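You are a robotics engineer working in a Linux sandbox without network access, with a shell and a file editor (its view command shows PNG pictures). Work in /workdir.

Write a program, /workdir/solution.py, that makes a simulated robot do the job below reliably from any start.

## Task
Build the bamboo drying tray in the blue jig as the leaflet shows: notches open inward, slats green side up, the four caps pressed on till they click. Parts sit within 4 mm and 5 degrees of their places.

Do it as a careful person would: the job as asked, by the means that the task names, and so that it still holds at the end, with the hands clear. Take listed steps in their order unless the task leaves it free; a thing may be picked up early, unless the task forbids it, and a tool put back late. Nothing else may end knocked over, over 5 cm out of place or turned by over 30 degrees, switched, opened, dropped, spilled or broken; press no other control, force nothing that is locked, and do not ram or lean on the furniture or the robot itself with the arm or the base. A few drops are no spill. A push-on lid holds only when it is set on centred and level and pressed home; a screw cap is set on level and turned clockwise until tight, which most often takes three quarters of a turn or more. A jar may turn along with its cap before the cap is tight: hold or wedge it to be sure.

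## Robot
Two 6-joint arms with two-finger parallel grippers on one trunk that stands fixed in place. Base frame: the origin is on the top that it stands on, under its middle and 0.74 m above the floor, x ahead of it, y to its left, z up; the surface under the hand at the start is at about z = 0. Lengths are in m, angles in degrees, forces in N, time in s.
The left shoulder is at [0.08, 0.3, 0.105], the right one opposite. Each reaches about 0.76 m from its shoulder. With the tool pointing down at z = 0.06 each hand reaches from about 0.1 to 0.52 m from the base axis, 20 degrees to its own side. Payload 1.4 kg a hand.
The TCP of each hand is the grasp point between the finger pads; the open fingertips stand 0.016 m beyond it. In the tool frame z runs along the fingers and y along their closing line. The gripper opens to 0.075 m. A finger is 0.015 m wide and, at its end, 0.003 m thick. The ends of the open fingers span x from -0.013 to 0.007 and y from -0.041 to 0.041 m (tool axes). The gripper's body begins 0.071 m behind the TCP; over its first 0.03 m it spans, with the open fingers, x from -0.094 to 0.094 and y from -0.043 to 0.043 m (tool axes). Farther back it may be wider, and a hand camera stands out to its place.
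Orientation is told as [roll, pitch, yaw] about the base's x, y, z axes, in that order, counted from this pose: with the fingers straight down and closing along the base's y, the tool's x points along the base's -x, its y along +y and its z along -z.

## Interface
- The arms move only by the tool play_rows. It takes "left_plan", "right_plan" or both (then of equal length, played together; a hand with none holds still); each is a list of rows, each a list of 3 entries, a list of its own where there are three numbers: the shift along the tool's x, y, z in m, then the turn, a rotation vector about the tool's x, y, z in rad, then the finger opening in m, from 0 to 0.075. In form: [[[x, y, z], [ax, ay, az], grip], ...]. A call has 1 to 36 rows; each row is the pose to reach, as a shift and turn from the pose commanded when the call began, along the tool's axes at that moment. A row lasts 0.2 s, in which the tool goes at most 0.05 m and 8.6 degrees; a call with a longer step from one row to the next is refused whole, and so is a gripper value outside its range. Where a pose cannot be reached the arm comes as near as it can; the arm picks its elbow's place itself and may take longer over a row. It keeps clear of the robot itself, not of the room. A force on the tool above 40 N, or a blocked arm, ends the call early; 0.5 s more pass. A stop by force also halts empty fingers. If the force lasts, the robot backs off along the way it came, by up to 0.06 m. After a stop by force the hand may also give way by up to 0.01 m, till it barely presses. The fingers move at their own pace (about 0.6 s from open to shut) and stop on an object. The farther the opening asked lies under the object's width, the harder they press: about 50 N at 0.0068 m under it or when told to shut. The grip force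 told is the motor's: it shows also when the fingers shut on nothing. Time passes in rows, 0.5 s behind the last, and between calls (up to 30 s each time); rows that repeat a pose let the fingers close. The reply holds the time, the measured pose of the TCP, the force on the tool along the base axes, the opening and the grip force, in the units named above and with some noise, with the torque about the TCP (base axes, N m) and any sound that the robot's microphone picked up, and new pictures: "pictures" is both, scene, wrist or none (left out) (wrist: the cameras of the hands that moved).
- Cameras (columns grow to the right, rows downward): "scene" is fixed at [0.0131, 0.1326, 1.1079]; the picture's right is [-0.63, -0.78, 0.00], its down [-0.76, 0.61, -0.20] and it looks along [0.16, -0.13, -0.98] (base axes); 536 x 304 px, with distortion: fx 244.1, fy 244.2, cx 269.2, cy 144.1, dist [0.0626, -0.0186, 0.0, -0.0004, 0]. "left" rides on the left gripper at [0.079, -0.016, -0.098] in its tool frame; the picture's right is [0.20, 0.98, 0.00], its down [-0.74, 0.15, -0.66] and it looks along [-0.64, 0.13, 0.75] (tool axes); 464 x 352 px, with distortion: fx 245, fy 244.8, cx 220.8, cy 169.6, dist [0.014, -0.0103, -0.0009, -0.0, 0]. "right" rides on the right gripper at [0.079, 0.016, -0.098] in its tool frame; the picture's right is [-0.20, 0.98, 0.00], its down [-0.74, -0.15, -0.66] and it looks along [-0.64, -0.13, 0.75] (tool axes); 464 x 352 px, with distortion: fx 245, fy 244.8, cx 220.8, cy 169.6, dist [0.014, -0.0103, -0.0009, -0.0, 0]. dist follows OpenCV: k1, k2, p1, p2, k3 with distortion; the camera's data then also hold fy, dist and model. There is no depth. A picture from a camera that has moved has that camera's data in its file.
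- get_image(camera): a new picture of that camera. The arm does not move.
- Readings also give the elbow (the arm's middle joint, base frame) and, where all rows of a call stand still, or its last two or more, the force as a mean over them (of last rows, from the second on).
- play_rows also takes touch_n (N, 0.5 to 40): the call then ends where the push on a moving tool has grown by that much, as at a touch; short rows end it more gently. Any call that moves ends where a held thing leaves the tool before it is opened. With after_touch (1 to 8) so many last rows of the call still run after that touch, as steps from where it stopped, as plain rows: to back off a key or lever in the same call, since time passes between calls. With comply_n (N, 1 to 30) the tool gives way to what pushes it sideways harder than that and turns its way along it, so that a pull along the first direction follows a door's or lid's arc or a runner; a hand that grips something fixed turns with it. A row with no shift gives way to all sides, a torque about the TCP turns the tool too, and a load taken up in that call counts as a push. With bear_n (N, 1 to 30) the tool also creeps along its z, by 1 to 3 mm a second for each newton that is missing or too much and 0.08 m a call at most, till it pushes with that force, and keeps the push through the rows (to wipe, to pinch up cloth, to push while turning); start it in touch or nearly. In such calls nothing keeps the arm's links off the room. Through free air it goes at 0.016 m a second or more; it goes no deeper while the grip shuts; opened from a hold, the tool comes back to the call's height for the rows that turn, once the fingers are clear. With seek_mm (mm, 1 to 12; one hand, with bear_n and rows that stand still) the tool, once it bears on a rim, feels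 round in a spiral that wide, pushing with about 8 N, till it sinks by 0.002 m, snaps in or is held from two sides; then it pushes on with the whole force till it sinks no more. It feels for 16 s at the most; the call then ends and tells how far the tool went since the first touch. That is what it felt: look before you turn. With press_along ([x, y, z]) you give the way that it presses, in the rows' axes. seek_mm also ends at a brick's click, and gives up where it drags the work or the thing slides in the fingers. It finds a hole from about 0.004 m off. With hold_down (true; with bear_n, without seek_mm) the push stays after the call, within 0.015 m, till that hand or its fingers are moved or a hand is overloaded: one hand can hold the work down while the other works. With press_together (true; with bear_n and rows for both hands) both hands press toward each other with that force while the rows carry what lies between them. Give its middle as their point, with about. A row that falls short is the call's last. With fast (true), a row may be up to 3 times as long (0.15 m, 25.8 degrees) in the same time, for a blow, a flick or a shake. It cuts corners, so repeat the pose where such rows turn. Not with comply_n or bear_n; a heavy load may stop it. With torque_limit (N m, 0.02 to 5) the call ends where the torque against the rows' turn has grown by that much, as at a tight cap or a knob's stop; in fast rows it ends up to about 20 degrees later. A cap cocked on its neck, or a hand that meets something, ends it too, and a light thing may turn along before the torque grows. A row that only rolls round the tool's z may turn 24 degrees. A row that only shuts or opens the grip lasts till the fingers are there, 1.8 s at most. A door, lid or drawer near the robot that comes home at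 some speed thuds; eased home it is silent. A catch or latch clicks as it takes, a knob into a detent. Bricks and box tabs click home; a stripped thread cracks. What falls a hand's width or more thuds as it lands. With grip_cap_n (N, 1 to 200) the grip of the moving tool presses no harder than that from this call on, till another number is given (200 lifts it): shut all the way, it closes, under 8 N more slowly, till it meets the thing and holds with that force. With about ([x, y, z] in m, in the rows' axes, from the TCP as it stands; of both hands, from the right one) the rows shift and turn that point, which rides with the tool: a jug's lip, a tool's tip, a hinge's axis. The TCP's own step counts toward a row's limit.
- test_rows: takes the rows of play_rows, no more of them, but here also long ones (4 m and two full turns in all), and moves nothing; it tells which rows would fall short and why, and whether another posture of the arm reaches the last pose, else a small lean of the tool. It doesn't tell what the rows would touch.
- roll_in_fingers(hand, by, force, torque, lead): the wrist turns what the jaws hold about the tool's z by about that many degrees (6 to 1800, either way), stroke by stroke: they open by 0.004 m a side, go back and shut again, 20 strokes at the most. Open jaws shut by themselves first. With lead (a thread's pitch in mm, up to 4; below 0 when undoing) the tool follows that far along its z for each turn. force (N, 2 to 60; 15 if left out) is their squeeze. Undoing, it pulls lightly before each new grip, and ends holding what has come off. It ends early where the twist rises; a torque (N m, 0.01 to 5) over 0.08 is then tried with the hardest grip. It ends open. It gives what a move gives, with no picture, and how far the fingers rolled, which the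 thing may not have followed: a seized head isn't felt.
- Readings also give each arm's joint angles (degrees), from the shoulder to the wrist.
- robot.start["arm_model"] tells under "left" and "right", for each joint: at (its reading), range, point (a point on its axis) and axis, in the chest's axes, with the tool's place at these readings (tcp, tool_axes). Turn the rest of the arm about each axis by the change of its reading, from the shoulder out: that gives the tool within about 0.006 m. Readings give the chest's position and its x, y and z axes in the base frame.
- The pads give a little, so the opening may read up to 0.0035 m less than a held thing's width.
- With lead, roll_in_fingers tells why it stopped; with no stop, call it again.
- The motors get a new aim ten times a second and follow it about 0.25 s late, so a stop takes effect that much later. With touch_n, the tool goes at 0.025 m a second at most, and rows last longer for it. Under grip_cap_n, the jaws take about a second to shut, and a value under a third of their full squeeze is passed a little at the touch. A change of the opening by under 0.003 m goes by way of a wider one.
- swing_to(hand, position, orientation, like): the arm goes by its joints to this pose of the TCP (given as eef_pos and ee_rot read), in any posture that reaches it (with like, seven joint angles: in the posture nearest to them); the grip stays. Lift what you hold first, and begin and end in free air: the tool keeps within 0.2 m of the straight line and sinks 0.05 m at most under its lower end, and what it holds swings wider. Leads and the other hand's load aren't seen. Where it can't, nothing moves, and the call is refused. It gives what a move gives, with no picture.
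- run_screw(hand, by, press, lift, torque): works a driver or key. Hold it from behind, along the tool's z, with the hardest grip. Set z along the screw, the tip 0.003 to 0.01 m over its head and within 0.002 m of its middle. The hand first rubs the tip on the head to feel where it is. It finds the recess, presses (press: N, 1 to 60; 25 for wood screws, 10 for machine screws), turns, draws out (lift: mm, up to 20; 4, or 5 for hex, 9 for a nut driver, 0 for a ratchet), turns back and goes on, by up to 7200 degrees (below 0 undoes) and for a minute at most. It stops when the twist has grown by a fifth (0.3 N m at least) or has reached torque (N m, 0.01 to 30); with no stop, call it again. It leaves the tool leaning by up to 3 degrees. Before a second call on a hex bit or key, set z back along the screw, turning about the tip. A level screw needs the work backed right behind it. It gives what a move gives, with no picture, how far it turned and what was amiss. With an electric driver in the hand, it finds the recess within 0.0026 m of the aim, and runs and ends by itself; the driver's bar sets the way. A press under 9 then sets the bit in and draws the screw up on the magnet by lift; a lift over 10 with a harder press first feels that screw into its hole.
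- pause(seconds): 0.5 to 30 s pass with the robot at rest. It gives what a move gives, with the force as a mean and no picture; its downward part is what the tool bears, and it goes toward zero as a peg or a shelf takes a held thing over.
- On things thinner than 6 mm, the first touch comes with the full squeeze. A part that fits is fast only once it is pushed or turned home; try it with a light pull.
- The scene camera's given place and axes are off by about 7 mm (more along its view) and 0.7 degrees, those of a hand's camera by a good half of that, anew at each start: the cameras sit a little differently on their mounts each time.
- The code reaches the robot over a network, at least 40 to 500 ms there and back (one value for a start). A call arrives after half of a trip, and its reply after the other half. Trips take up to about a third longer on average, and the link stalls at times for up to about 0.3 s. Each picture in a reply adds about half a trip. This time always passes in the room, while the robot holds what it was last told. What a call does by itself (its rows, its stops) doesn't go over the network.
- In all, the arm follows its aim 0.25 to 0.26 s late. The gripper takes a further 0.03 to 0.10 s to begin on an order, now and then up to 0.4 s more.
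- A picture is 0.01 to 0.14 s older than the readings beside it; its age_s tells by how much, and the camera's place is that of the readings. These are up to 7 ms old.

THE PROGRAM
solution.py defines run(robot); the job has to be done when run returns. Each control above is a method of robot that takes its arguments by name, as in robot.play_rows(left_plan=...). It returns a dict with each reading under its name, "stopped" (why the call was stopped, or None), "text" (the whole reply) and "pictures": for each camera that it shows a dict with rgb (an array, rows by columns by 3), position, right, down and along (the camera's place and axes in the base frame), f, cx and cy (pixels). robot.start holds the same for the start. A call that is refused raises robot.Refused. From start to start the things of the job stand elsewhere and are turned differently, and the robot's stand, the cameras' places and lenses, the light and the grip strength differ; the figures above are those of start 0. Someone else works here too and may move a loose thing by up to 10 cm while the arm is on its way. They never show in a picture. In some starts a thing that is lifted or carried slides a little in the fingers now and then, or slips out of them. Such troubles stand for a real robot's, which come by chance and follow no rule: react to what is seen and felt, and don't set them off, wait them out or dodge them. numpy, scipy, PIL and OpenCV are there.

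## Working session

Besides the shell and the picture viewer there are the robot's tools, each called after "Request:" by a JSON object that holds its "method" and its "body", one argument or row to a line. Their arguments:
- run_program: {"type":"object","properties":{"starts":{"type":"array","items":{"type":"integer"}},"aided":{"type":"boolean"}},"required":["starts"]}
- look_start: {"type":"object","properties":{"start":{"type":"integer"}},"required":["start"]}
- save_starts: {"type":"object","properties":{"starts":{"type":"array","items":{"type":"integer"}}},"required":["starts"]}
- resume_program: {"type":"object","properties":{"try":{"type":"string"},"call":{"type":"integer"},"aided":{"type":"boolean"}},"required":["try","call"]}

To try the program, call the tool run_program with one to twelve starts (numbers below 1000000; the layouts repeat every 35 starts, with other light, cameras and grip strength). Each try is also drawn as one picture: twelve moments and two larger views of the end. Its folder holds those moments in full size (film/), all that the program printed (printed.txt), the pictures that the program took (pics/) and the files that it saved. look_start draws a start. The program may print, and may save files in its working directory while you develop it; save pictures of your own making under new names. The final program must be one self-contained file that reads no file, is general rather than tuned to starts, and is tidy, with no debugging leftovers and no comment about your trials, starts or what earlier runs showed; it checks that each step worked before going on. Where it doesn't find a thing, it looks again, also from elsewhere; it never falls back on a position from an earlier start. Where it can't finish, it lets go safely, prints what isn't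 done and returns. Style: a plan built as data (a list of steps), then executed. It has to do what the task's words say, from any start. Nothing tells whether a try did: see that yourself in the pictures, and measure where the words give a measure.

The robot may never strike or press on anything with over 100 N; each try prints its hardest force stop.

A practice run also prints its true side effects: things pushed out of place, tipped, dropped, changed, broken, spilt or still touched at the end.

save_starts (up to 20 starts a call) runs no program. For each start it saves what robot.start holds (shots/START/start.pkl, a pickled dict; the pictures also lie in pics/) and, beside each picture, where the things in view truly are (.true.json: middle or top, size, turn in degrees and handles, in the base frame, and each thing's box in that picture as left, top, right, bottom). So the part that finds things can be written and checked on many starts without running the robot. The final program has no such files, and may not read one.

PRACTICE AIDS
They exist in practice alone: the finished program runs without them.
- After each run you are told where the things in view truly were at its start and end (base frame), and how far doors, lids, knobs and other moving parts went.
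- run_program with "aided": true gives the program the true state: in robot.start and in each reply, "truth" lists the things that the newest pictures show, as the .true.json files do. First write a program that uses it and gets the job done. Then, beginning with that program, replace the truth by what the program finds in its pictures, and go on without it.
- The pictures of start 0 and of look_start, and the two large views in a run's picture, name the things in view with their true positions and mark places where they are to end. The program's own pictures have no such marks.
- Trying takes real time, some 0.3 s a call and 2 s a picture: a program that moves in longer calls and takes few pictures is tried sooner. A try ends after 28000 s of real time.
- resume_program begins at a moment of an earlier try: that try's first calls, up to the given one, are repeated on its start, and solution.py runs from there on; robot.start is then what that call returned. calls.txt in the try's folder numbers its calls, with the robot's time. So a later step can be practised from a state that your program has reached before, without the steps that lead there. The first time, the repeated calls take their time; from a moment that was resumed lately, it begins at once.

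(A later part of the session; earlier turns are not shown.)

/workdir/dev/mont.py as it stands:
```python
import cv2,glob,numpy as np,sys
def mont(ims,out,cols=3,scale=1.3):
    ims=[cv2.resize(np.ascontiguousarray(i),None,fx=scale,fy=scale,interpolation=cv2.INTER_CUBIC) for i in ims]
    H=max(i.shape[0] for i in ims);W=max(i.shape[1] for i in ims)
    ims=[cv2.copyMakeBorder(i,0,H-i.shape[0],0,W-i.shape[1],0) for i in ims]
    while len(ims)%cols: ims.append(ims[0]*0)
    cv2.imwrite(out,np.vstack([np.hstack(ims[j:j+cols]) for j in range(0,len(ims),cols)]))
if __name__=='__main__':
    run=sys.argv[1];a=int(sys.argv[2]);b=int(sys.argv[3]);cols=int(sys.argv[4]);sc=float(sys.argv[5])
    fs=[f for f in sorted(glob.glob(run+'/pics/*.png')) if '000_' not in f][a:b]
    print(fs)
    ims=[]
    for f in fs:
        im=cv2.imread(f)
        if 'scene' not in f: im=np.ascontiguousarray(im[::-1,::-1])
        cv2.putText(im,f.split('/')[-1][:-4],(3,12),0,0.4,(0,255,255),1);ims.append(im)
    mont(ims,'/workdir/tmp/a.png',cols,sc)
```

```bash
cd /workdir; cat dev/at.py; cat dev/harness.py | head -80; cat dev/k2.py; ls runs/019_start39 | head -20; grep -n "While trying" runs/019_start39/printed.txt | cut -c1-200 | head -30
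```

```text
"""at(run,N): the job as it stood at the look after call N (replayed from the last checkpoint with the run's own core)"""
import sys,glob,pickle,importlib.util,os
os.environ['OPENBLAS_NUM_THREADS']='1'
import numpy as np
class End(BaseException): pass
class Refused(Exception): pass
def calls(run):
    l=open(f'/workdir/runs/{run}/log.txt').readline();n=int(l.split()[0]) if 'resumed' in l else 0
    for fn in sorted(glob.glob(f'/workdir/runs/{run}/log*.pkl')):
        f=open(fn,'rb')
        while True:
            try: name,k,r=pickle.load(f)
            except EOFError: break
            if r is not None: yield n,name,k,r;n+=1
class R:
    Refused=Refused
    def __init__(s,run,n0,stop):
        s.it=calls(run);s.n=n0;s.stop=stop
        for n,_,_,r in s.it:
            if n==0 or not hasattr(s,'start'): s.start=r
            if n>=n0: break
    def __getattr__(s,name):
        if name.startswith('_') or name=='start': raise AttributeError(name)
        def f(**k):
            if s.n>=s.stop: raise End
            s.n,nm,k0,r=next(s.it)
            assert nm==name,(s.n,nm,name)
            return r
        return f
def core_of(run):
    sp=importlib.util.spec_from_file_location('core',f'/workdir/runs/{run}/core_used.py');C=importlib.util.module_from_spec(sp);sys.modules['core']=C;sp.loader.exec_module(C);return C
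def at(run,N,C=None,method='look',verbose=False):
    C=C or core_of(run);C.log=(lambda *a,quiet=False:quiet or print(*a)) if verbose else lambda *a,**k:None
    cks=[(int(os.path.basename(f).split('_')[2][4:]),f) for f in glob.glob(f'/workdir/runs/{run}/ckpt_*')]
    n0,fn=max([c for c in cks if c[0]<N or c[0]==0],default=(0,None));r=R(run,n0,N+(method!='look')*999)
    class U(pickle.Unpickler):
        def persistent_load(s,i): return r if i=='R' else C.FORMS[i[0]][i[1]]
    got=[];cls=C.Eyes if hasattr(C.Eyes,method) else C.Job;orig=getattr(cls,method)
    def look(self,*a,**k):
        if r.n>=N: got.append((a,k));raise End
        return orig(self,*a,**k)
    setattr(cls,method,look)
    try:
        job=U(open(fn,'rb')).load();job.run(C.make_plan()[int(os.path.basename(fn).split('_')[1]):])
    except End: pass
    setattr(cls,method,orig)
    return C,job,got[0] if got else None
"""dev harness: logs to log.txt, records calls, checkpoints before each step, resumes from them"""
import kin,core,shutil,pickle,glob,time,os,traceback,json
import numpy as np
def save(job,R,fn,core=core):
    ids={id(f):(k,i) for k,fs in core.FORMS.items() for i,f in enumerate(fs)};ids[id(R)]='R'
    shots,job.jig_shots=job.jig_shots,[]
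    class P(pickle.Pickler):
        def persistent_id(s,o): return ids.get(id(o))
    P(open(fn,'wb')).dump(job);job.jig_shots=shots
def restore(R,fn,core=core):
    class U(pickle.Unpickler):
        def persistent_load(s,i): return R if i=='R' else core.FORMS[i[0]][i[1]]
    return U(open(fn,'rb')).load()
class Rec(kin.Rec):
    t=0;t0=time.time();limit=4600
    def __getattr__(s,name):
        g=kin.Rec.__getattr__(s,name)
        def h(**k):
            if time.time()-s.t0>s.limit: raise Exception('real time limit')
            if s.f.tell()>30e6: s.f=open(f'log{s.n:04d}.pkl','wb')
            r=g(**k);s.t=r.get('time_s',s.t);return r
        return h
def run(robot):
    cfg=json.load(open('/workdir/dev/cfg.json')) if os.path.exists('/workdir/dev/cfg.json') else {}
    shutil.copy('/workdir/dev/core.py','core_used.py');R=Rec(robot);R.limit=cfg.get('limit',4600);f=open('log.txt','w');t0=time.time()
    def log(*w,quiet=False): quiet or print(f'{R.n:4d} {R.t:6.0f} {time.time()-t0:5.0f}|',*w,file=f,flush=True)
    def both(*w): log('PRINT',*w);print(*w)
    core.log=log;core.print=both;co=core.Job.carry_out
    def carry_out(job,step):
        k=core.make_plan().index(step)
        if k in cfg.get('skip',[]): return True
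        if k>=cfg.get('until',99): return False
        save(job,R,f'ckpt_{k:02d}_call{R.n}_t{R.t:.1f}.pkl');log('STEP',k,step);return co(job,step)
    core.Job.carry_out=carry_out
    try:
        job=None
        if R.start['time_s']>0:
            fn=glob.glob('/workdir/runs/'+cfg['ckpt'])[0];b=os.path.basename(fn).split('_')
            R.n=int(b[2][4:]);R.t=R.start['time_s'];job=restore(R,fn);log('resumed',fn)
        if cfg.get('hook'): __import__(cfg['hook']).install(core,R,cfg)
        if job: job.run(core.make_plan()[int(b[1]):])
        else: core.run(R)
    except Exception: log(traceback.format_exc());print(traceback.format_exc()[-200:])
    log('END');print('END calls',R.n,'sim',R.t,'real',round(time.time()-t0),'cpu',round(time.process_time()))
import sys
from at import calls
import numpy as np
run,a,b=sys.argv[1],int(sys.argv[2]),int(sys.argv[3])
for n,name,k,r in calls(run):
    if n>b: break
    if n<a or name=='get_image': continue
    s='left' if 'left_plan' in k or k.get('hand')=='left' else 'right'
    print(n,name[:5],s[0],len(k.get(s+'_plan',[])),r[s+'_eef_pos'],r[s+'_ee_rot'],r[s+'_joint angles'],'F',r[s+'_wrist_force'],r[s+'_gripper_width'],r.get('heard') or '',r['text'].split('time_s')[0][:230].strip())
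calls.txt
ckpt_00_call0_t0.0.pkl
ckpt_01_call33_t170.7.pkl
ckpt_02_call49_t257.8.pkl
ckpt_03_call62_t307.8.pkl
ckpt_04_call67_t332.5.pkl
ckpt_05_call83_t400.9.pkl
ckpt_06_call111_t516.2.pkl
ckpt_07_call115_t538.4.pkl
ckpt_08_call130_t606.6.pkl
ckpt_09_call145_t672.3.pkl
ckpt_10_call160_t735.8.pkl
ckpt_11_call176_t800.1.pkl
ckpt_12_call190_t856.7.pkl
ckpt_13_call216_t961.1.pkl
ckpt_14_call231_t1022.9.pkl
ckpt_15_call245_t1078.7.pkl
ckpt_16_call259_t1132.5.pkl
ckpt_17_call263_t1154.9.pkl
ckpt_18_call278_t1220.8.pkl
1:While trying to fit the slat at x = +0.000, y = +0.027 of the jig: the slat does not sit in the fingers as it was taken
2:While trying to fit the strip at x = -0.072, y = +0.000 of the jig: the strip lies otherwise than it did
3:While trying to fit the strip at x = -0.072, y = +0.000 of the jig: the strip lies otherwise than it did
4:While trying to fit the strip at x = -0.072, y = +0.000 of the jig: the strip lies otherwise than it did
5:While trying to fit the strip at x = -0.072, y = +0.000 of the jig: the strip lies otherwise than it did
6:While trying to fit the strip at x = -0.072, y = +0.000 of the jig: the strip lies otherwise than it did
7:While trying to fit the strip at x = -0.072, y = +0.000 of the jig: the strip lies otherwise than it did
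8:While trying to fit the strip at x = -0.072, y = +0.000 of the jig: the strip lies otherwise than it did
9:While trying to fit the strip at x = -0.072, y = +0.000 of the jig: the strip lies otherwise than it did
```

```bash
cd /workdir; grep -n -B1 -A14 "STEP 18" runs/019_start39/log.txt | cut -c1-220 | head -5; awk '/STEP 18/,/STEP 19/' runs/019_start39/log.txt | grep -v "  try\|settle" | cut -c1-200 | head -60; grep -i "strip" runs/019_start39/*.txt | grep -v "While\|log.txt" | cut -c1-250 | head
```

```text
741- 278   1221  1614|   result True [[0.8, 0.2, -0.0], [0.7, 0.2, -0.0]]
742: 278   1221  1614| STEP 18 fit the strip at x = -0.072, y = +0.000 of the jig
743- 278   1221  1614| fit the strip at x = -0.072, y = +0.000 of the jig: fit right cost 2.5 form 0 tilt 20 at -0.005 opening 0.035 from [ 0.038 -0.307 -0.   ]
744- 279   1227  1625|     try 0.92 offset 5 shows 0.98
745- 279   1227  1625|     try 0.92 offset 4 shows 0.98
 278   1221  1614| STEP 18 fit the strip at x = -0.072, y = +0.000 of the jig
 278   1221  1614| fit the strip at x = -0.072, y = +0.000 of the jig: fit right cost 2.5 form 0 tilt 20 at -0.005 opening 0.035 from [ 0.038 -0.307 -0.   ]
 279   1227  1625|    look 0.77 [0.92, 0.92] took 0 92
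 280   1232  1634|    look 0.85 [0.92, 0.92] took 1 94
 280   1232  1634| PRINT While trying to fit the strip at x = -0.072, y = +0.000 of the jig: the strip lies otherwise than it did
 280   1232  1634| fit the strip at x = -0.072, y = +0.000 of the jig: fit right cost 2.3 form 0 tilt 0 at -0.089 opening 0.035 from [ 0.044 -0.307 -0.001]
 281   1237  1643|    look 0.82 [0.81] took 0 140
 282   1242  1651|    look 0.83 [0.75, 0.91] took 1 129
 282   1242  1651| PRINT While trying to fit the strip at x = -0.072, y = +0.000 of the jig: the strip lies otherwise than it did
 282   1242  1652| fit the strip at x = -0.072, y = +0.000 of the jig: fit right cost 2.5 form 0 tilt 20 at -0.005 opening 0.035 from [ 0.038 -0.308 -0.   ]
 283   1247  1660|    look 0.79 [0.92, 0.92] took 0 113
 284   1252  1668|    look 0.86 [0.91, 0.91] took 1 105
 284   1252  1668| PRINT While trying to fit the strip at x = -0.072, y = +0.000 of the jig: the strip lies otherwise than it did
 284   1252  1668| fit the strip at x = -0.072, y = +0.000 of the jig: fit right cost 2.3 form 0 tilt 0 at -0.089 opening 0.035 from [ 0.044 -0.308 -0.001]
 285   1257  1676|    look 0.83 [0.85] took 0 150
 286   1262  1683|    look 0.84 [0.72, 0.92] took 1 133
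 286   1262  1683| PRINT While trying to fit the strip at x = -0.072, y = +0.000 of the jig: the strip lies otherwise than it did
 286   1262  1684| fit the strip at x = -0.072, y = +0.000 of the jig: fit right cost 2.5 form 0 tilt 20 at -0.005 opening 0.035 from [ 0.038 -0.308 -0.   ]
 287   1267  1691|    look 0.80 [0.92, 0.92] took 1 96
 288   1272  1699|    look 0.85 [0.91, 0.92] took 1 95
 288   1272  1699| PRINT While trying to fit the strip at x = -0.072, y = +0.000 of the jig: the strip lies otherwise than it did
 288   1272  1699| fit the strip at x = -0.072, y = +0.000 of the jig: fit right cost 2.1 form 0 tilt 0 at -0.089 opening 0.035 from [ 0.047 -0.308 -0.002]
 289   1278  1707|    look 0.83 [0.85] took 0 161
 290   1282  1715|    look 0.85 [0.73, 0.92] took 1 117
 290   1282  1715| PRINT While trying to fit the strip at x = -0.072, y = +0.000 of the jig: the strip lies otherwise than it did
 290   1282  1715| fit the strip at x = -0.072, y = +0.000 of the jig: fit right cost 2.5 form 0 tilt 20 at -0.005 opening 0.035 from [ 0.038 -0.308 -0.001]
 291   1288  1723|    look 0.79 [0.93, 0.93] took 0 99
 292   1293  1731|    look 0.84 [0.91, 0.91] took 1 101
 292   1293  1731| PRINT While trying to fit the strip at x = -0.072, y = +0.000 of the jig: the strip lies otherwise than it did
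 292   1293  1732| fit the strip at x = -0.072, y = +0.000 of the jig: fit right cost 2.3 form 0 tilt 0 at -0.089 opening 0.035 from [ 0.044 -0.308 -0.001]
 293   1298  1739|    look 0.82 [0.84] took 0 142
 294   1303  1747|    look 0.83 [0.75, 0.91] took 1 134
 294   1303  1747| PRINT While trying to fit the strip at x = -0.072, y = +0.000 of the jig: the strip lies otherwise than it did
 294   1303  1747| fit the strip at x = -0.072, y = +0.000 of the jig: fit right cost 2.5 form 0 tilt 20 at -0.005 opening 0.035 from [ 0.038 -0.308 -0.   ]
 295   1308  1755|    look 0.83 [0.93, 0.92] took 0 113
 296   1313  1763|    look 0.86 [0.93, 0.92] took 0 94
 297   1316  1768|   at grasp [ 0.2 -1.2  0.2 -0.3 -0.1 -0.2]
 298   1318  1771|   width 0.0209
 299   1321  1779|    look 0.82 [0.9, 0.88] took 0 100
 299   1321  1779|    in hand [-0.  -0.3 -0.1 -0.1 -0.1 -0.1]
 300   1327  1795|    look 0.87 [0.68, 0.68] took 0 113
 300   1327  1795|    in hand [-0.  -0.  -0.1  0.   0.1  0. ]
 300   1327  1795|   steady None
 301   1332  1807|    look 0.89 [0.69, 0.62] took 0 97
 301   1332  1807|    in hand [ 0.1 -0.  -0.   0.   0.   0. ]
 301   1332  1807|   miss [[-0.9, -0.6, -0.3], [-1.9, -0.6, -1.7]]
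 302   1336  1816|   miss [[-0.6, -0.4, -0.9], [-1.1, -0.4, -1.3]]
 303   1340  1823|   miss [[-0.3, -0.4, -0.2], [0.4, -0.4, -1.6]]
 304   1345  1837|    look 0.88 [0.71, 0.7] took 0 109
 304   1345  1837|    in hand [ 0.   0.  -0.  -0.   0.1  0. ]
 304   1345  1837|   down 12 [[0.3, 0.4, 12.5], [0.4, 0.4, 11.8]]
 305   1350  1852|    look 0.87 [0.69] took 0 110
 305   1350  1852|    in hand [ 0.  0.  0. -0.  0.  0.]
 305   1350  1852|   down -2.5 [[0.4, 0.6, -0.4], [0.6, 0.6, 0.1]]
 307   1354  1862|    look 0.89 [0.88] took 0 87
 307   1354  1862|   result True [[0.3, 0.3, -0.0], [0.9, 0.3, -0.0]]
 309   1362  1872|    look 0.80 [0.89] took 0 353
 309   1362  1872|   result True [[0.3, 0.5, 0.0], [-0.0, 0.5, 0.0]]
 309   1362  1872| STEP 19 check the strips
```

```bash
cd /workdir; cat dev/pics.py; ls runs/019_start39 | grep -v ckpt; awk '/STEP 18/,/STEP 19/' runs/019_start39/log.txt | grep "  try" | head -14 | cut -c1-100; cd dev; python3 pics.py 019_start39 2 1.5 0 0 464 352 279 280 281 282
```

```text
"""pics.py RUN cols scale x0 y0 x1 y1 call... : wrist pictures (upright) of these calls (a-b ranges allowed)"""
import sys,numpy as np,cv2
from mont import mont
from at import calls
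run=sys.argv[1];cols=int(sys.argv[2]);sc=float(sys.argv[3]);x0,y0,x1,y1=map(int,sys.argv[4:8]);want=set();ims=[]
for a in sys.argv[8:]:
    a=a.split('-');want|=set(range(int(a[0]),int(a[-1])+1))
for n,name,k,r in calls(run):
    if n>max(want): break
    if n in want:
        for c,p in (r.get('pictures') or {}).items():
            im=np.asarray(p['rgb'])[:,:,::-1]
            if c!='scene': im=im[::-1,::-1][y0:y1,x0:x1]
            im=cv2.resize(np.ascontiguousarray(im),None,fx=sc,fy=sc,interpolation=cv2.INTER_CUBIC)
            cv2.putText(im,f'{n} {c}',(3,14),0,0.5,(0,255,255),1);ims.append(im)
mont(ims,'/workdir/tmp/a.png',cols,1)
calls.txt
core_used.py
film
film.png
log.pkl
log.txt
log0089.pkl
log0196.pkl
log0292.pkl
log0395.pkl
pics
printed.txt
solution.py
 279   1227  1625|     try 0.92 offset 5 shows 0.98
 279   1227  1625|     try 0.92 offset 4 shows 0.98
 280   1232  1634|     try 0.92 offset 5 shows 0.98
 280   1232  1634|     try 0.92 offset 4 shows 0.98
 281   1237  1643|     try 0.81 offset 0 shows 0.98
 282   1242  1651|     try 0.75 offset -6 shows 0.95
 282   1242  1651|     try 0.91 offset -1 shows 0.98
 283   1247  1660|     try 0.92 offset 3 shows 0.98
 283   1247  1660|     try 0.92 offset 3 shows 0.98
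 284   1252  1668|     try 0.91 offset 5 shows 0.98
 284   1252  1668|     try 0.91 offset 4 shows 0.98
 285   1257  1676|     try 0.85 offset 1 shows 0.98
 286   1262  1683|     try 0.72 offset -5 shows 0.95
 286   1262  1683|     try 0.92 offset -1 shows 0.98
```

View /workdir/tmp/a.png

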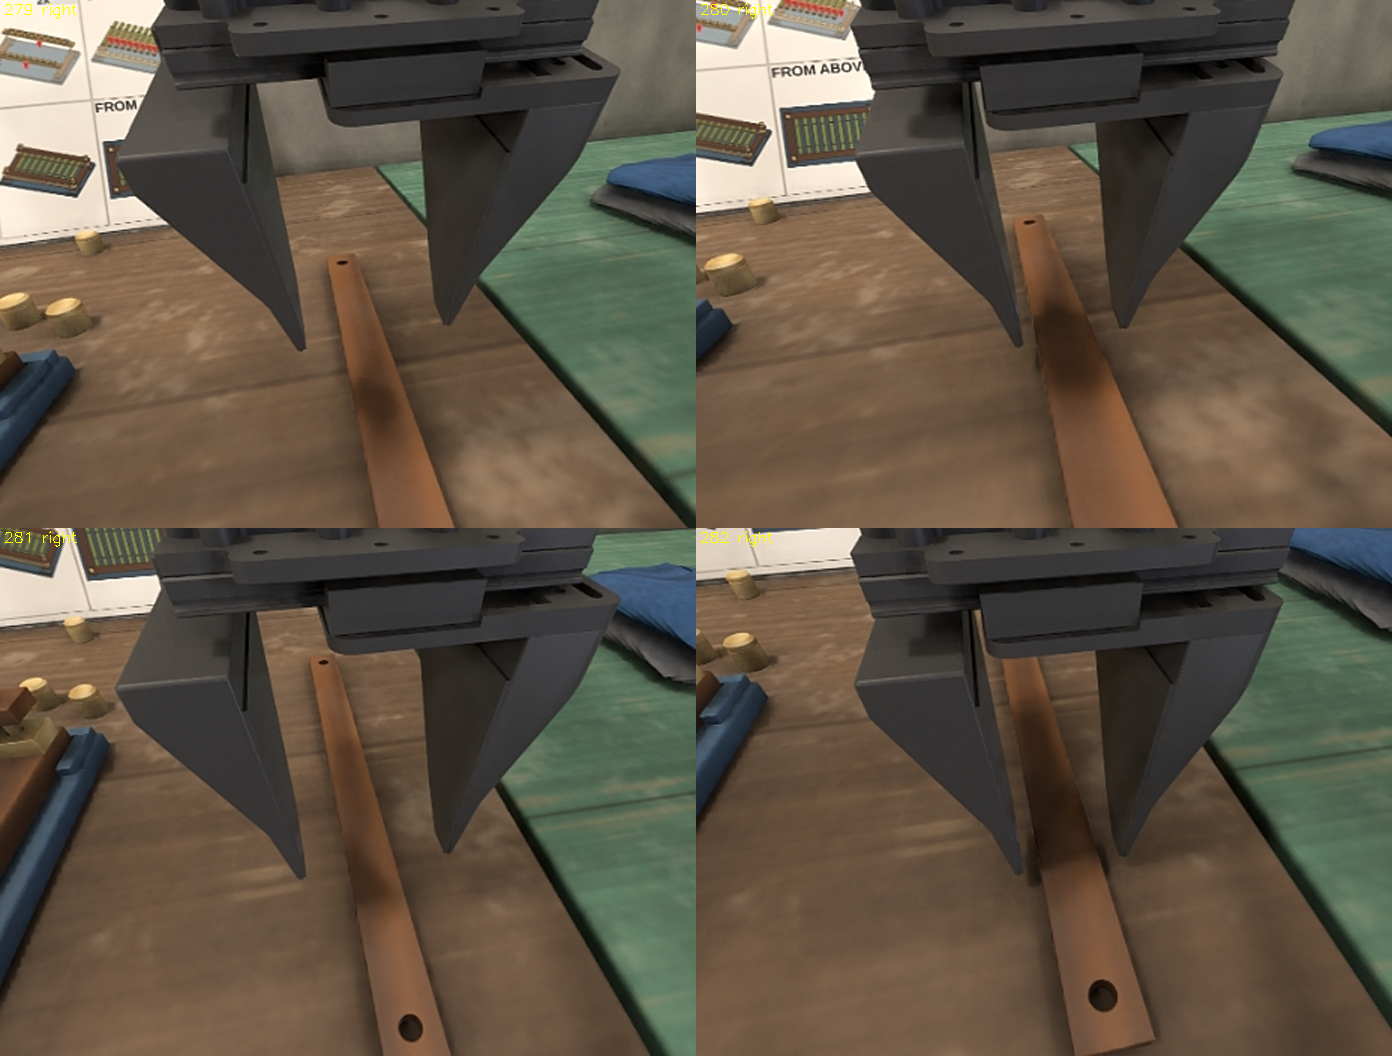

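```bash
cd /workdir; grep -h "PRINT" runs/019_start*/log.txt | sed 's/.*jig: //; s/.*PRINT While trying to//' | sort | uniq -c | sort -rn | cut -c1-160; grep "PRINT.*\(does not go in\|not seen in its\)" runs/019_start*/log.txt | grep -v start57 | sed 's/runs.019_//; s/While trying to fit the//' | cut -c1-170
```

```text
     20 the slat does not sit in the fingers as it was taken
     14 the slat lies otherwise than it did
      8 the strip lies otherwise than it did
      7 the cap has to be looked for where it was laid down
      5 the left arm was stopped: out of reach
      4 the slat is not seen in its place
      4 the cap lies otherwise than it did
      4 the cap is not where it was
      4 the batten does not sit in the fingers as it was taken
      2 the strip is not seen in its place
      2 the slat is not where it was
      2 the slat did not come between the fingers
      2 something is in the way of the slat
      1 the strip does not go in
      1 the slat has slipped out of the fingers
      1 the slat does not go in
      1 the rail lies otherwise than it did
      1 the rail does not go in
      1 the left arm was stopped: stopped in row 6 (left hand): the force on the tool passed its limit at 44 N (the readings are from after the stop) (hand on t
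      1 the left arm was stopped: stopped in row 12 (left hand): the held thing left the tool; the commanded pose is now the measured one
      1 the left arm was stopped: stopped in row 1 (left hand): the force on the tool passed its limit at 40 N (the readings are from after the stop); the comma
      1 the cap does not sit in the fingers as it was taken
      1 the batten is not seen in its place
      1 the batten does not go in
      1 something is in the way of the cap
      1  find the parts: the jig is not to be seen
      1  442   1905  2783| PRINT Not done: fit the strip at x = -0.072, y = +0.000 of the jig
      1  442   1905  2783| PRINT Not done: fit the strip at x = +0.072, y = +0.000 of the jig
      1  442   1905  2783| PRINT Not done: fit the slat at x = +0.000, y = +0.108 of the jig
      1  442   1905  2783| PRINT Not done: fit the slat at x = +0.000, y = +0.081 of the jig
      1  442   1905  2783| PRINT Not done: fit the slat at x = +0.000, y = +0.054 of the jig
      1  442   1905  2783| PRINT Not done: fit the slat at x = +0.000, y = +0.027 of the jig
      1  442   1905  2783| PRINT Not done: fit the cap at x = -0.072, y = -0.132 of the jig
      1  442   1905  2783| PRINT Not done: fit the cap at x = -0.072, y = +0.132 of the jig
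      1  442   1905  2783| PRINT Not done: fit the cap at x = +0.072, y = -0.132 of the jig
      1  442   1905  2783| PRINT Not done: fit the cap at x = +0.072, y = +0.132 of the jig
      1  442   1905  2783| PRINT Not done: check the strips
      1  442   1905  2783| PRINT Not done: check the slats
start42/log.txt:  73    364   495| PRINT  batten at x = +0.000, y = -0.132 of the jig: the batten does not go in
start42/log.txt: 394   1814  2614| PRINT  strip at x = -0.072, y = +0.000 of the jig: the strip does not go in
start44/log.txt:  49    275   380| PRINT  batten at x = +0.000, y = +0.132 of the jig: the batten is not seen in its place
start49/log.txt: 190    824  1075| PRINT  slat at x = +0.000, y = -0.027 of the jig: the slat is not seen in its place
start52/log.txt: 113    527   766| PRINT  rail at x = +0.072, y = +0.000 of the jig: the rail does not go in
start52/log.txt: 218   1016  1440| PRINT  slat at x = +0.000, y = -0.081 of the jig: the slat is not seen in its place
start52/log.txt: 366   1623  2480| PRINT  strip at x = +0.072, y = +0.000 of the jig: the strip is not seen in its place
start59/log.txt: 330   1473  2095| PRINT  strip at x = -0.072, y = +0.000 of the jig: the strip is not seen in its place
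start66/log.txt: 248   1102  1557| PRINT  slat at x = +0.000, y = +0.081 of the jig: the slat does not go in
```

```bash
cd /workdir; sh(){ awk -v a=$2 -v b=$3 '$1>=a && $1<=b' runs/019_start$1/log.txt | grep -v "  try\|settle\|  trial\|  look\|in hand \[ *-\?0\.[0-4]\? \+-\?0\.[0-4]\? \+-\?0\.[0-4]\? " | cut -c1-6,19-150; }; echo == 42; sh 42 52 74; echo == 42s; sh 42 362 395
```

```text
== 42
  52      in hand [-0.2 -0.1 -0.6 -0.2  0.  -0. ]
  53     steady None
  54     miss [[0.2, 0.9, 0.0], [0.2, 1.1, -0.2]]
  55     miss [[-0.0, 0.6, -0.7], [-0.0, 0.1, -1.3]]
  56     down -2.5 [[1.1, 0.3, 0.5], [1.0, 0.2, 3.7]]
  57     miss [[-1.8, -0.8, -1.3], [-1.8, -0.5, -2.0]]
  58     miss [[-1.0, -0.4, -0.3], [-1.0, -0.4, -1.0]]
  59     miss [[0.7, 0.2, 0.6], [0.7, 0.9, 0.6]]
  60     miss [[0.3, -0.3, 0.5], [0.3, -0.8, 0.5]]
  61     down -2.5 [[1.3, -0.0, 1.0], [1.3, -0.3, 4.3]]
  62     miss [[-1.3, -0.6, -0.8], [-1.3, 0.1, -0.9]]
  63     miss [[1.2, -0.2, 0.2], [1.2, -0.5, 0.8]]
  64     miss [[0.4, 0.2, 0.0], [0.4, 0.5, 0.0]]
  65     down -2.5 [[1.1, 0.9, 1.6], [1.1, 0.8, 4.3]]
  66     miss [[-1.5, 0.3, -1.1], [-1.5, -0.4, -1.2]]
  67     miss [[0.2, 0.3, -0.5], [0.2, 0.6, -0.6]]
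  68     down -2.5 [[1.5, 0.3, 2.3], [1.5, 0.8, 4.9]]
  71     laid [[2.3, 0.1, 0.5], [2.4, -0.5, 2.0]]
  73   PRINT While trying to fit the batten at x = +0.000, y = -0.132 of the jig: the batten does not go in
== 42s
 362     width 0.021
 363      in hand [-0.3 -0.3 -0.6 -0.1  0.2 -0.2]
 364     steady None
 365     miss [[-2.0, -0.8, -0.1], [-3.1, -0.8, -0.3]]
 366     miss [[-0.6, -0.8, -0.1], [-0.4, -0.8, -0.7]]
 367     miss [[-1.5, -0.5, -0.2], [-1.8, -0.5, 0.3]]
 368     miss [[0.1, -0.1, -0.2], [0.5, -0.1, -0.2]]
 369     down 12 [[2.3, 1.8, 22.0], [2.6, 1.8, 22.6]]
 370     miss [[-0.8, -0.3, -1.2], [-0.3, -0.3, -2.3]]
 371     miss [[-0.3, -0.7, -0.5], [-1.2, -0.7, -1.5]]
 372     miss [[-0.1, 0.2, 0.0], [0.2, 0.2, -0.5]]
 373     down 12 [[2.2, 1.7, 22.0], [3.4, 1.7, 24.1]]
 374     miss [[-0.2, -0.7, 0.1], [0.9, -0.7, -0.8]]
 375     miss [[0.4, 0.3, 0.4], [1.1, 0.3, 1.2]]
 376     miss [[-0.0, 0.5, 0.5], [0.0, 0.5, 0.4]]
 377     down 12 [[3.8, 1.2, 22.3], [-0.0, 1.2, 22.7]]
 378     miss [[-0.5, -1.3, -1.6], [-0.2, -1.4, -2.9]]
 379     miss [[0.5, -0.5, -0.1], [1.2, -0.5, 0.3]]
 380     miss [[0.2, -0.1, 0.0], [1.2, -0.1, -0.0]]
 381     miss [[-0.5, 0.2, 0.3], [-1.3, 0.2, 0.3]]
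 382     miss [[-0.4, 0.1, 0.5], [-1.4, 0.2, 0.6]]
 383     down 12 [[0.4, 1.4, 22.2], [-0.1, 1.4, 22.2]]
 384     miss [[-0.0, -0.2, -1.0], [-0.1, -0.2, -1.7]]
 385     down 12 [[4.7, 1.0, 22.5], [-0.2, 0.9, 23.2]]
 386     miss [[0.8, -1.1, 0.4], [0.5, -1.1, -0.6]]
 387     miss [[1.0, 0.2, 0.3], [3.0, 0.2, -0.1]]
 388     miss [[0.6, 0.8, 0.9], [0.9, 0.8, 1.1]]
 389      in hand [-0.1 -0.2  0.9 -0.   2.1 -0. ]
 389     down 12 [[-2.6, 0.1, 22.5], [-0.9, -0.0, 12.1]]
 391      in hand [ 0.2  0.2 -0.6  0.1  0.3  0.1]
 392     laid [[0.2, 2.3, 0.6], [-0.6, 2.2, 0.6]]
 394   PRINT While trying to fit the strip at x = -0.072, y = +0.000 of the jig: the strip does not go in
```

```bash
cd /workdir; sh(){ awk -v a=$2 -v b=$3 '$1>=a && $1<=b' runs/019_start$1/log.txt | grep -v "  try\|settle\|  trial\|in hand \[ *-\?0\.[0-4]\? \+-\?0\.[0-4]\? \+-\?0\.[0-4]\? " | cut -c1-6,19-150; }; echo == 44; sh 44 44 56; echo == 49; sh 49 186 196; echo == 52; sh 52 214 222;  echo == 52; sh 52 361 372; echo == 59; sh 59 325 337
```

```text
== 44
  44      look 0.84 [0.64, 0.64, 0.53, 0.48, 0.33, 0.33, 0.27, 0.28, 0.4] took 0 215
  44     miss [[-0.9, 0.8, -2.0], [-0.9, 0.7, -1.3]]
  45     miss [[0.6, -1.4, 1.1], [0.6, -1.0, 0.3]]
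  46     miss [[-0.6, 0.6, -0.4], [-0.6, 0.4, 0.3]]
  47      look 0.83 [0.71, 0.63] took 0 189
  47     down -2.5 [[0.3, -0.4, -0.5], [0.3, -0.3, -0.5]]
  49      look 0.87 [0.7, 0.73] took 1 205
  49     result True [[-4.0, -1.0, 1.9], [-4.0, -1.3, 2.0]]
  49   PRINT While trying to fit the batten at x = +0.000, y = +0.132 of the jig: the batten is not seen in its place
== 49
 187      look 0.87 [0.9] took 0 126
 187     result True [[1.1, 0.8, 0.0], [1.1, -0.0, 0.0]]
 189      look 0.76 [0.65] took 0 399
 189     result True [[2.0, -8.1, 0.0], [2.1, -0.9, 0.0]]
 190      look 0.79 [0.83] took 0 402
 190     result True [[0.1, -7.3, 0.0], [0.2, -0.1, 0.0]]
 190   PRINT While trying to fit the slat at x = +0.000, y = -0.027 of the jig: the slat is not seen in its place
== 52
 214      look 0.76 [0.7] took 0 237
 214     miss [[1.0, -0.3, 0.3], [1.0, -0.2, 0.6]]
 216      look 0.76 [0.69] took 0 200
 216     down -0.3 [[0.6, 0.6, 0.2], [0.6, 0.1, 1.3]]
 218      look 0.79 [0.8, 0.8] took 1 153
 218     result True [[3.1, 0.4, 0.0], [3.1, -0.0, 0.0]]
 218   PRINT While trying to fit the slat at x = +0.000, y = -0.081 of the jig: the slat is not seen in its place
== 52
 361     miss [[1.3, -0.0, -0.7], [0.8, -0.0, 0.2]]
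 362     miss [[0.2, -0.5, 1.1], [0.2, -0.5, 1.4]]
 363      look 0.70 [0.67, 0.53] took 0 143
 363     down 12 [[-0.8, -0.5, 12.8], [0.5, -0.5, 13.4]]
 364      look 0.67 [0.65, 0.63, 0.56, 0.43, 0.25, 0.24, 0.17, 0.17, 0.56] took 0 126
 364     down -2.5 [[-0.6, 0.5, 0.2], [0.5, 0.6, -0.5]]
 366      look 0.75 [0.73, 0.73] took 1 100
 366     result True [[-1.0, -3.5, -0.6], [0.6, -3.5, -0.6]]
 366   PRINT While trying to fit the strip at x = +0.072, y = +0.000 of the jig: the strip is not seen in its place
== 59
 325     miss [[0.0, -0.2, -0.3], [-1.3, -0.2, -0.4]]
 326     miss [[-0.1, -0.2, -0.2], [-0.4, -0.2, -0.8]]
 327      look 0.80 [0.64, 0.64, 0.45, 0.6, 0.27, 0.29, 0.14, 0.23, 0.55] took 0 194
 327     down 12 [[0.6, -0.0, 12.6], [0.1, -0.0, 12.5]]
 328      look 0.77 [0.6, 0.68, 0.59, 0.45, 0.3, 0.29, 0.11, 0.24, 0.52] took 0 183
 328     down -2.5 [[0.9, 0.1, -0.6], [0.0, 0.1, 0.6]]
 330      look 0.78 [0.55] took 0 158
 330     result False [[0.9, 0.1, 0.0], [0.0, 0.1, 0.0]]
 330   PRINT While trying to fit the strip at x = -0.072, y = +0.000 of the jig: the strip is not seen in its place
```

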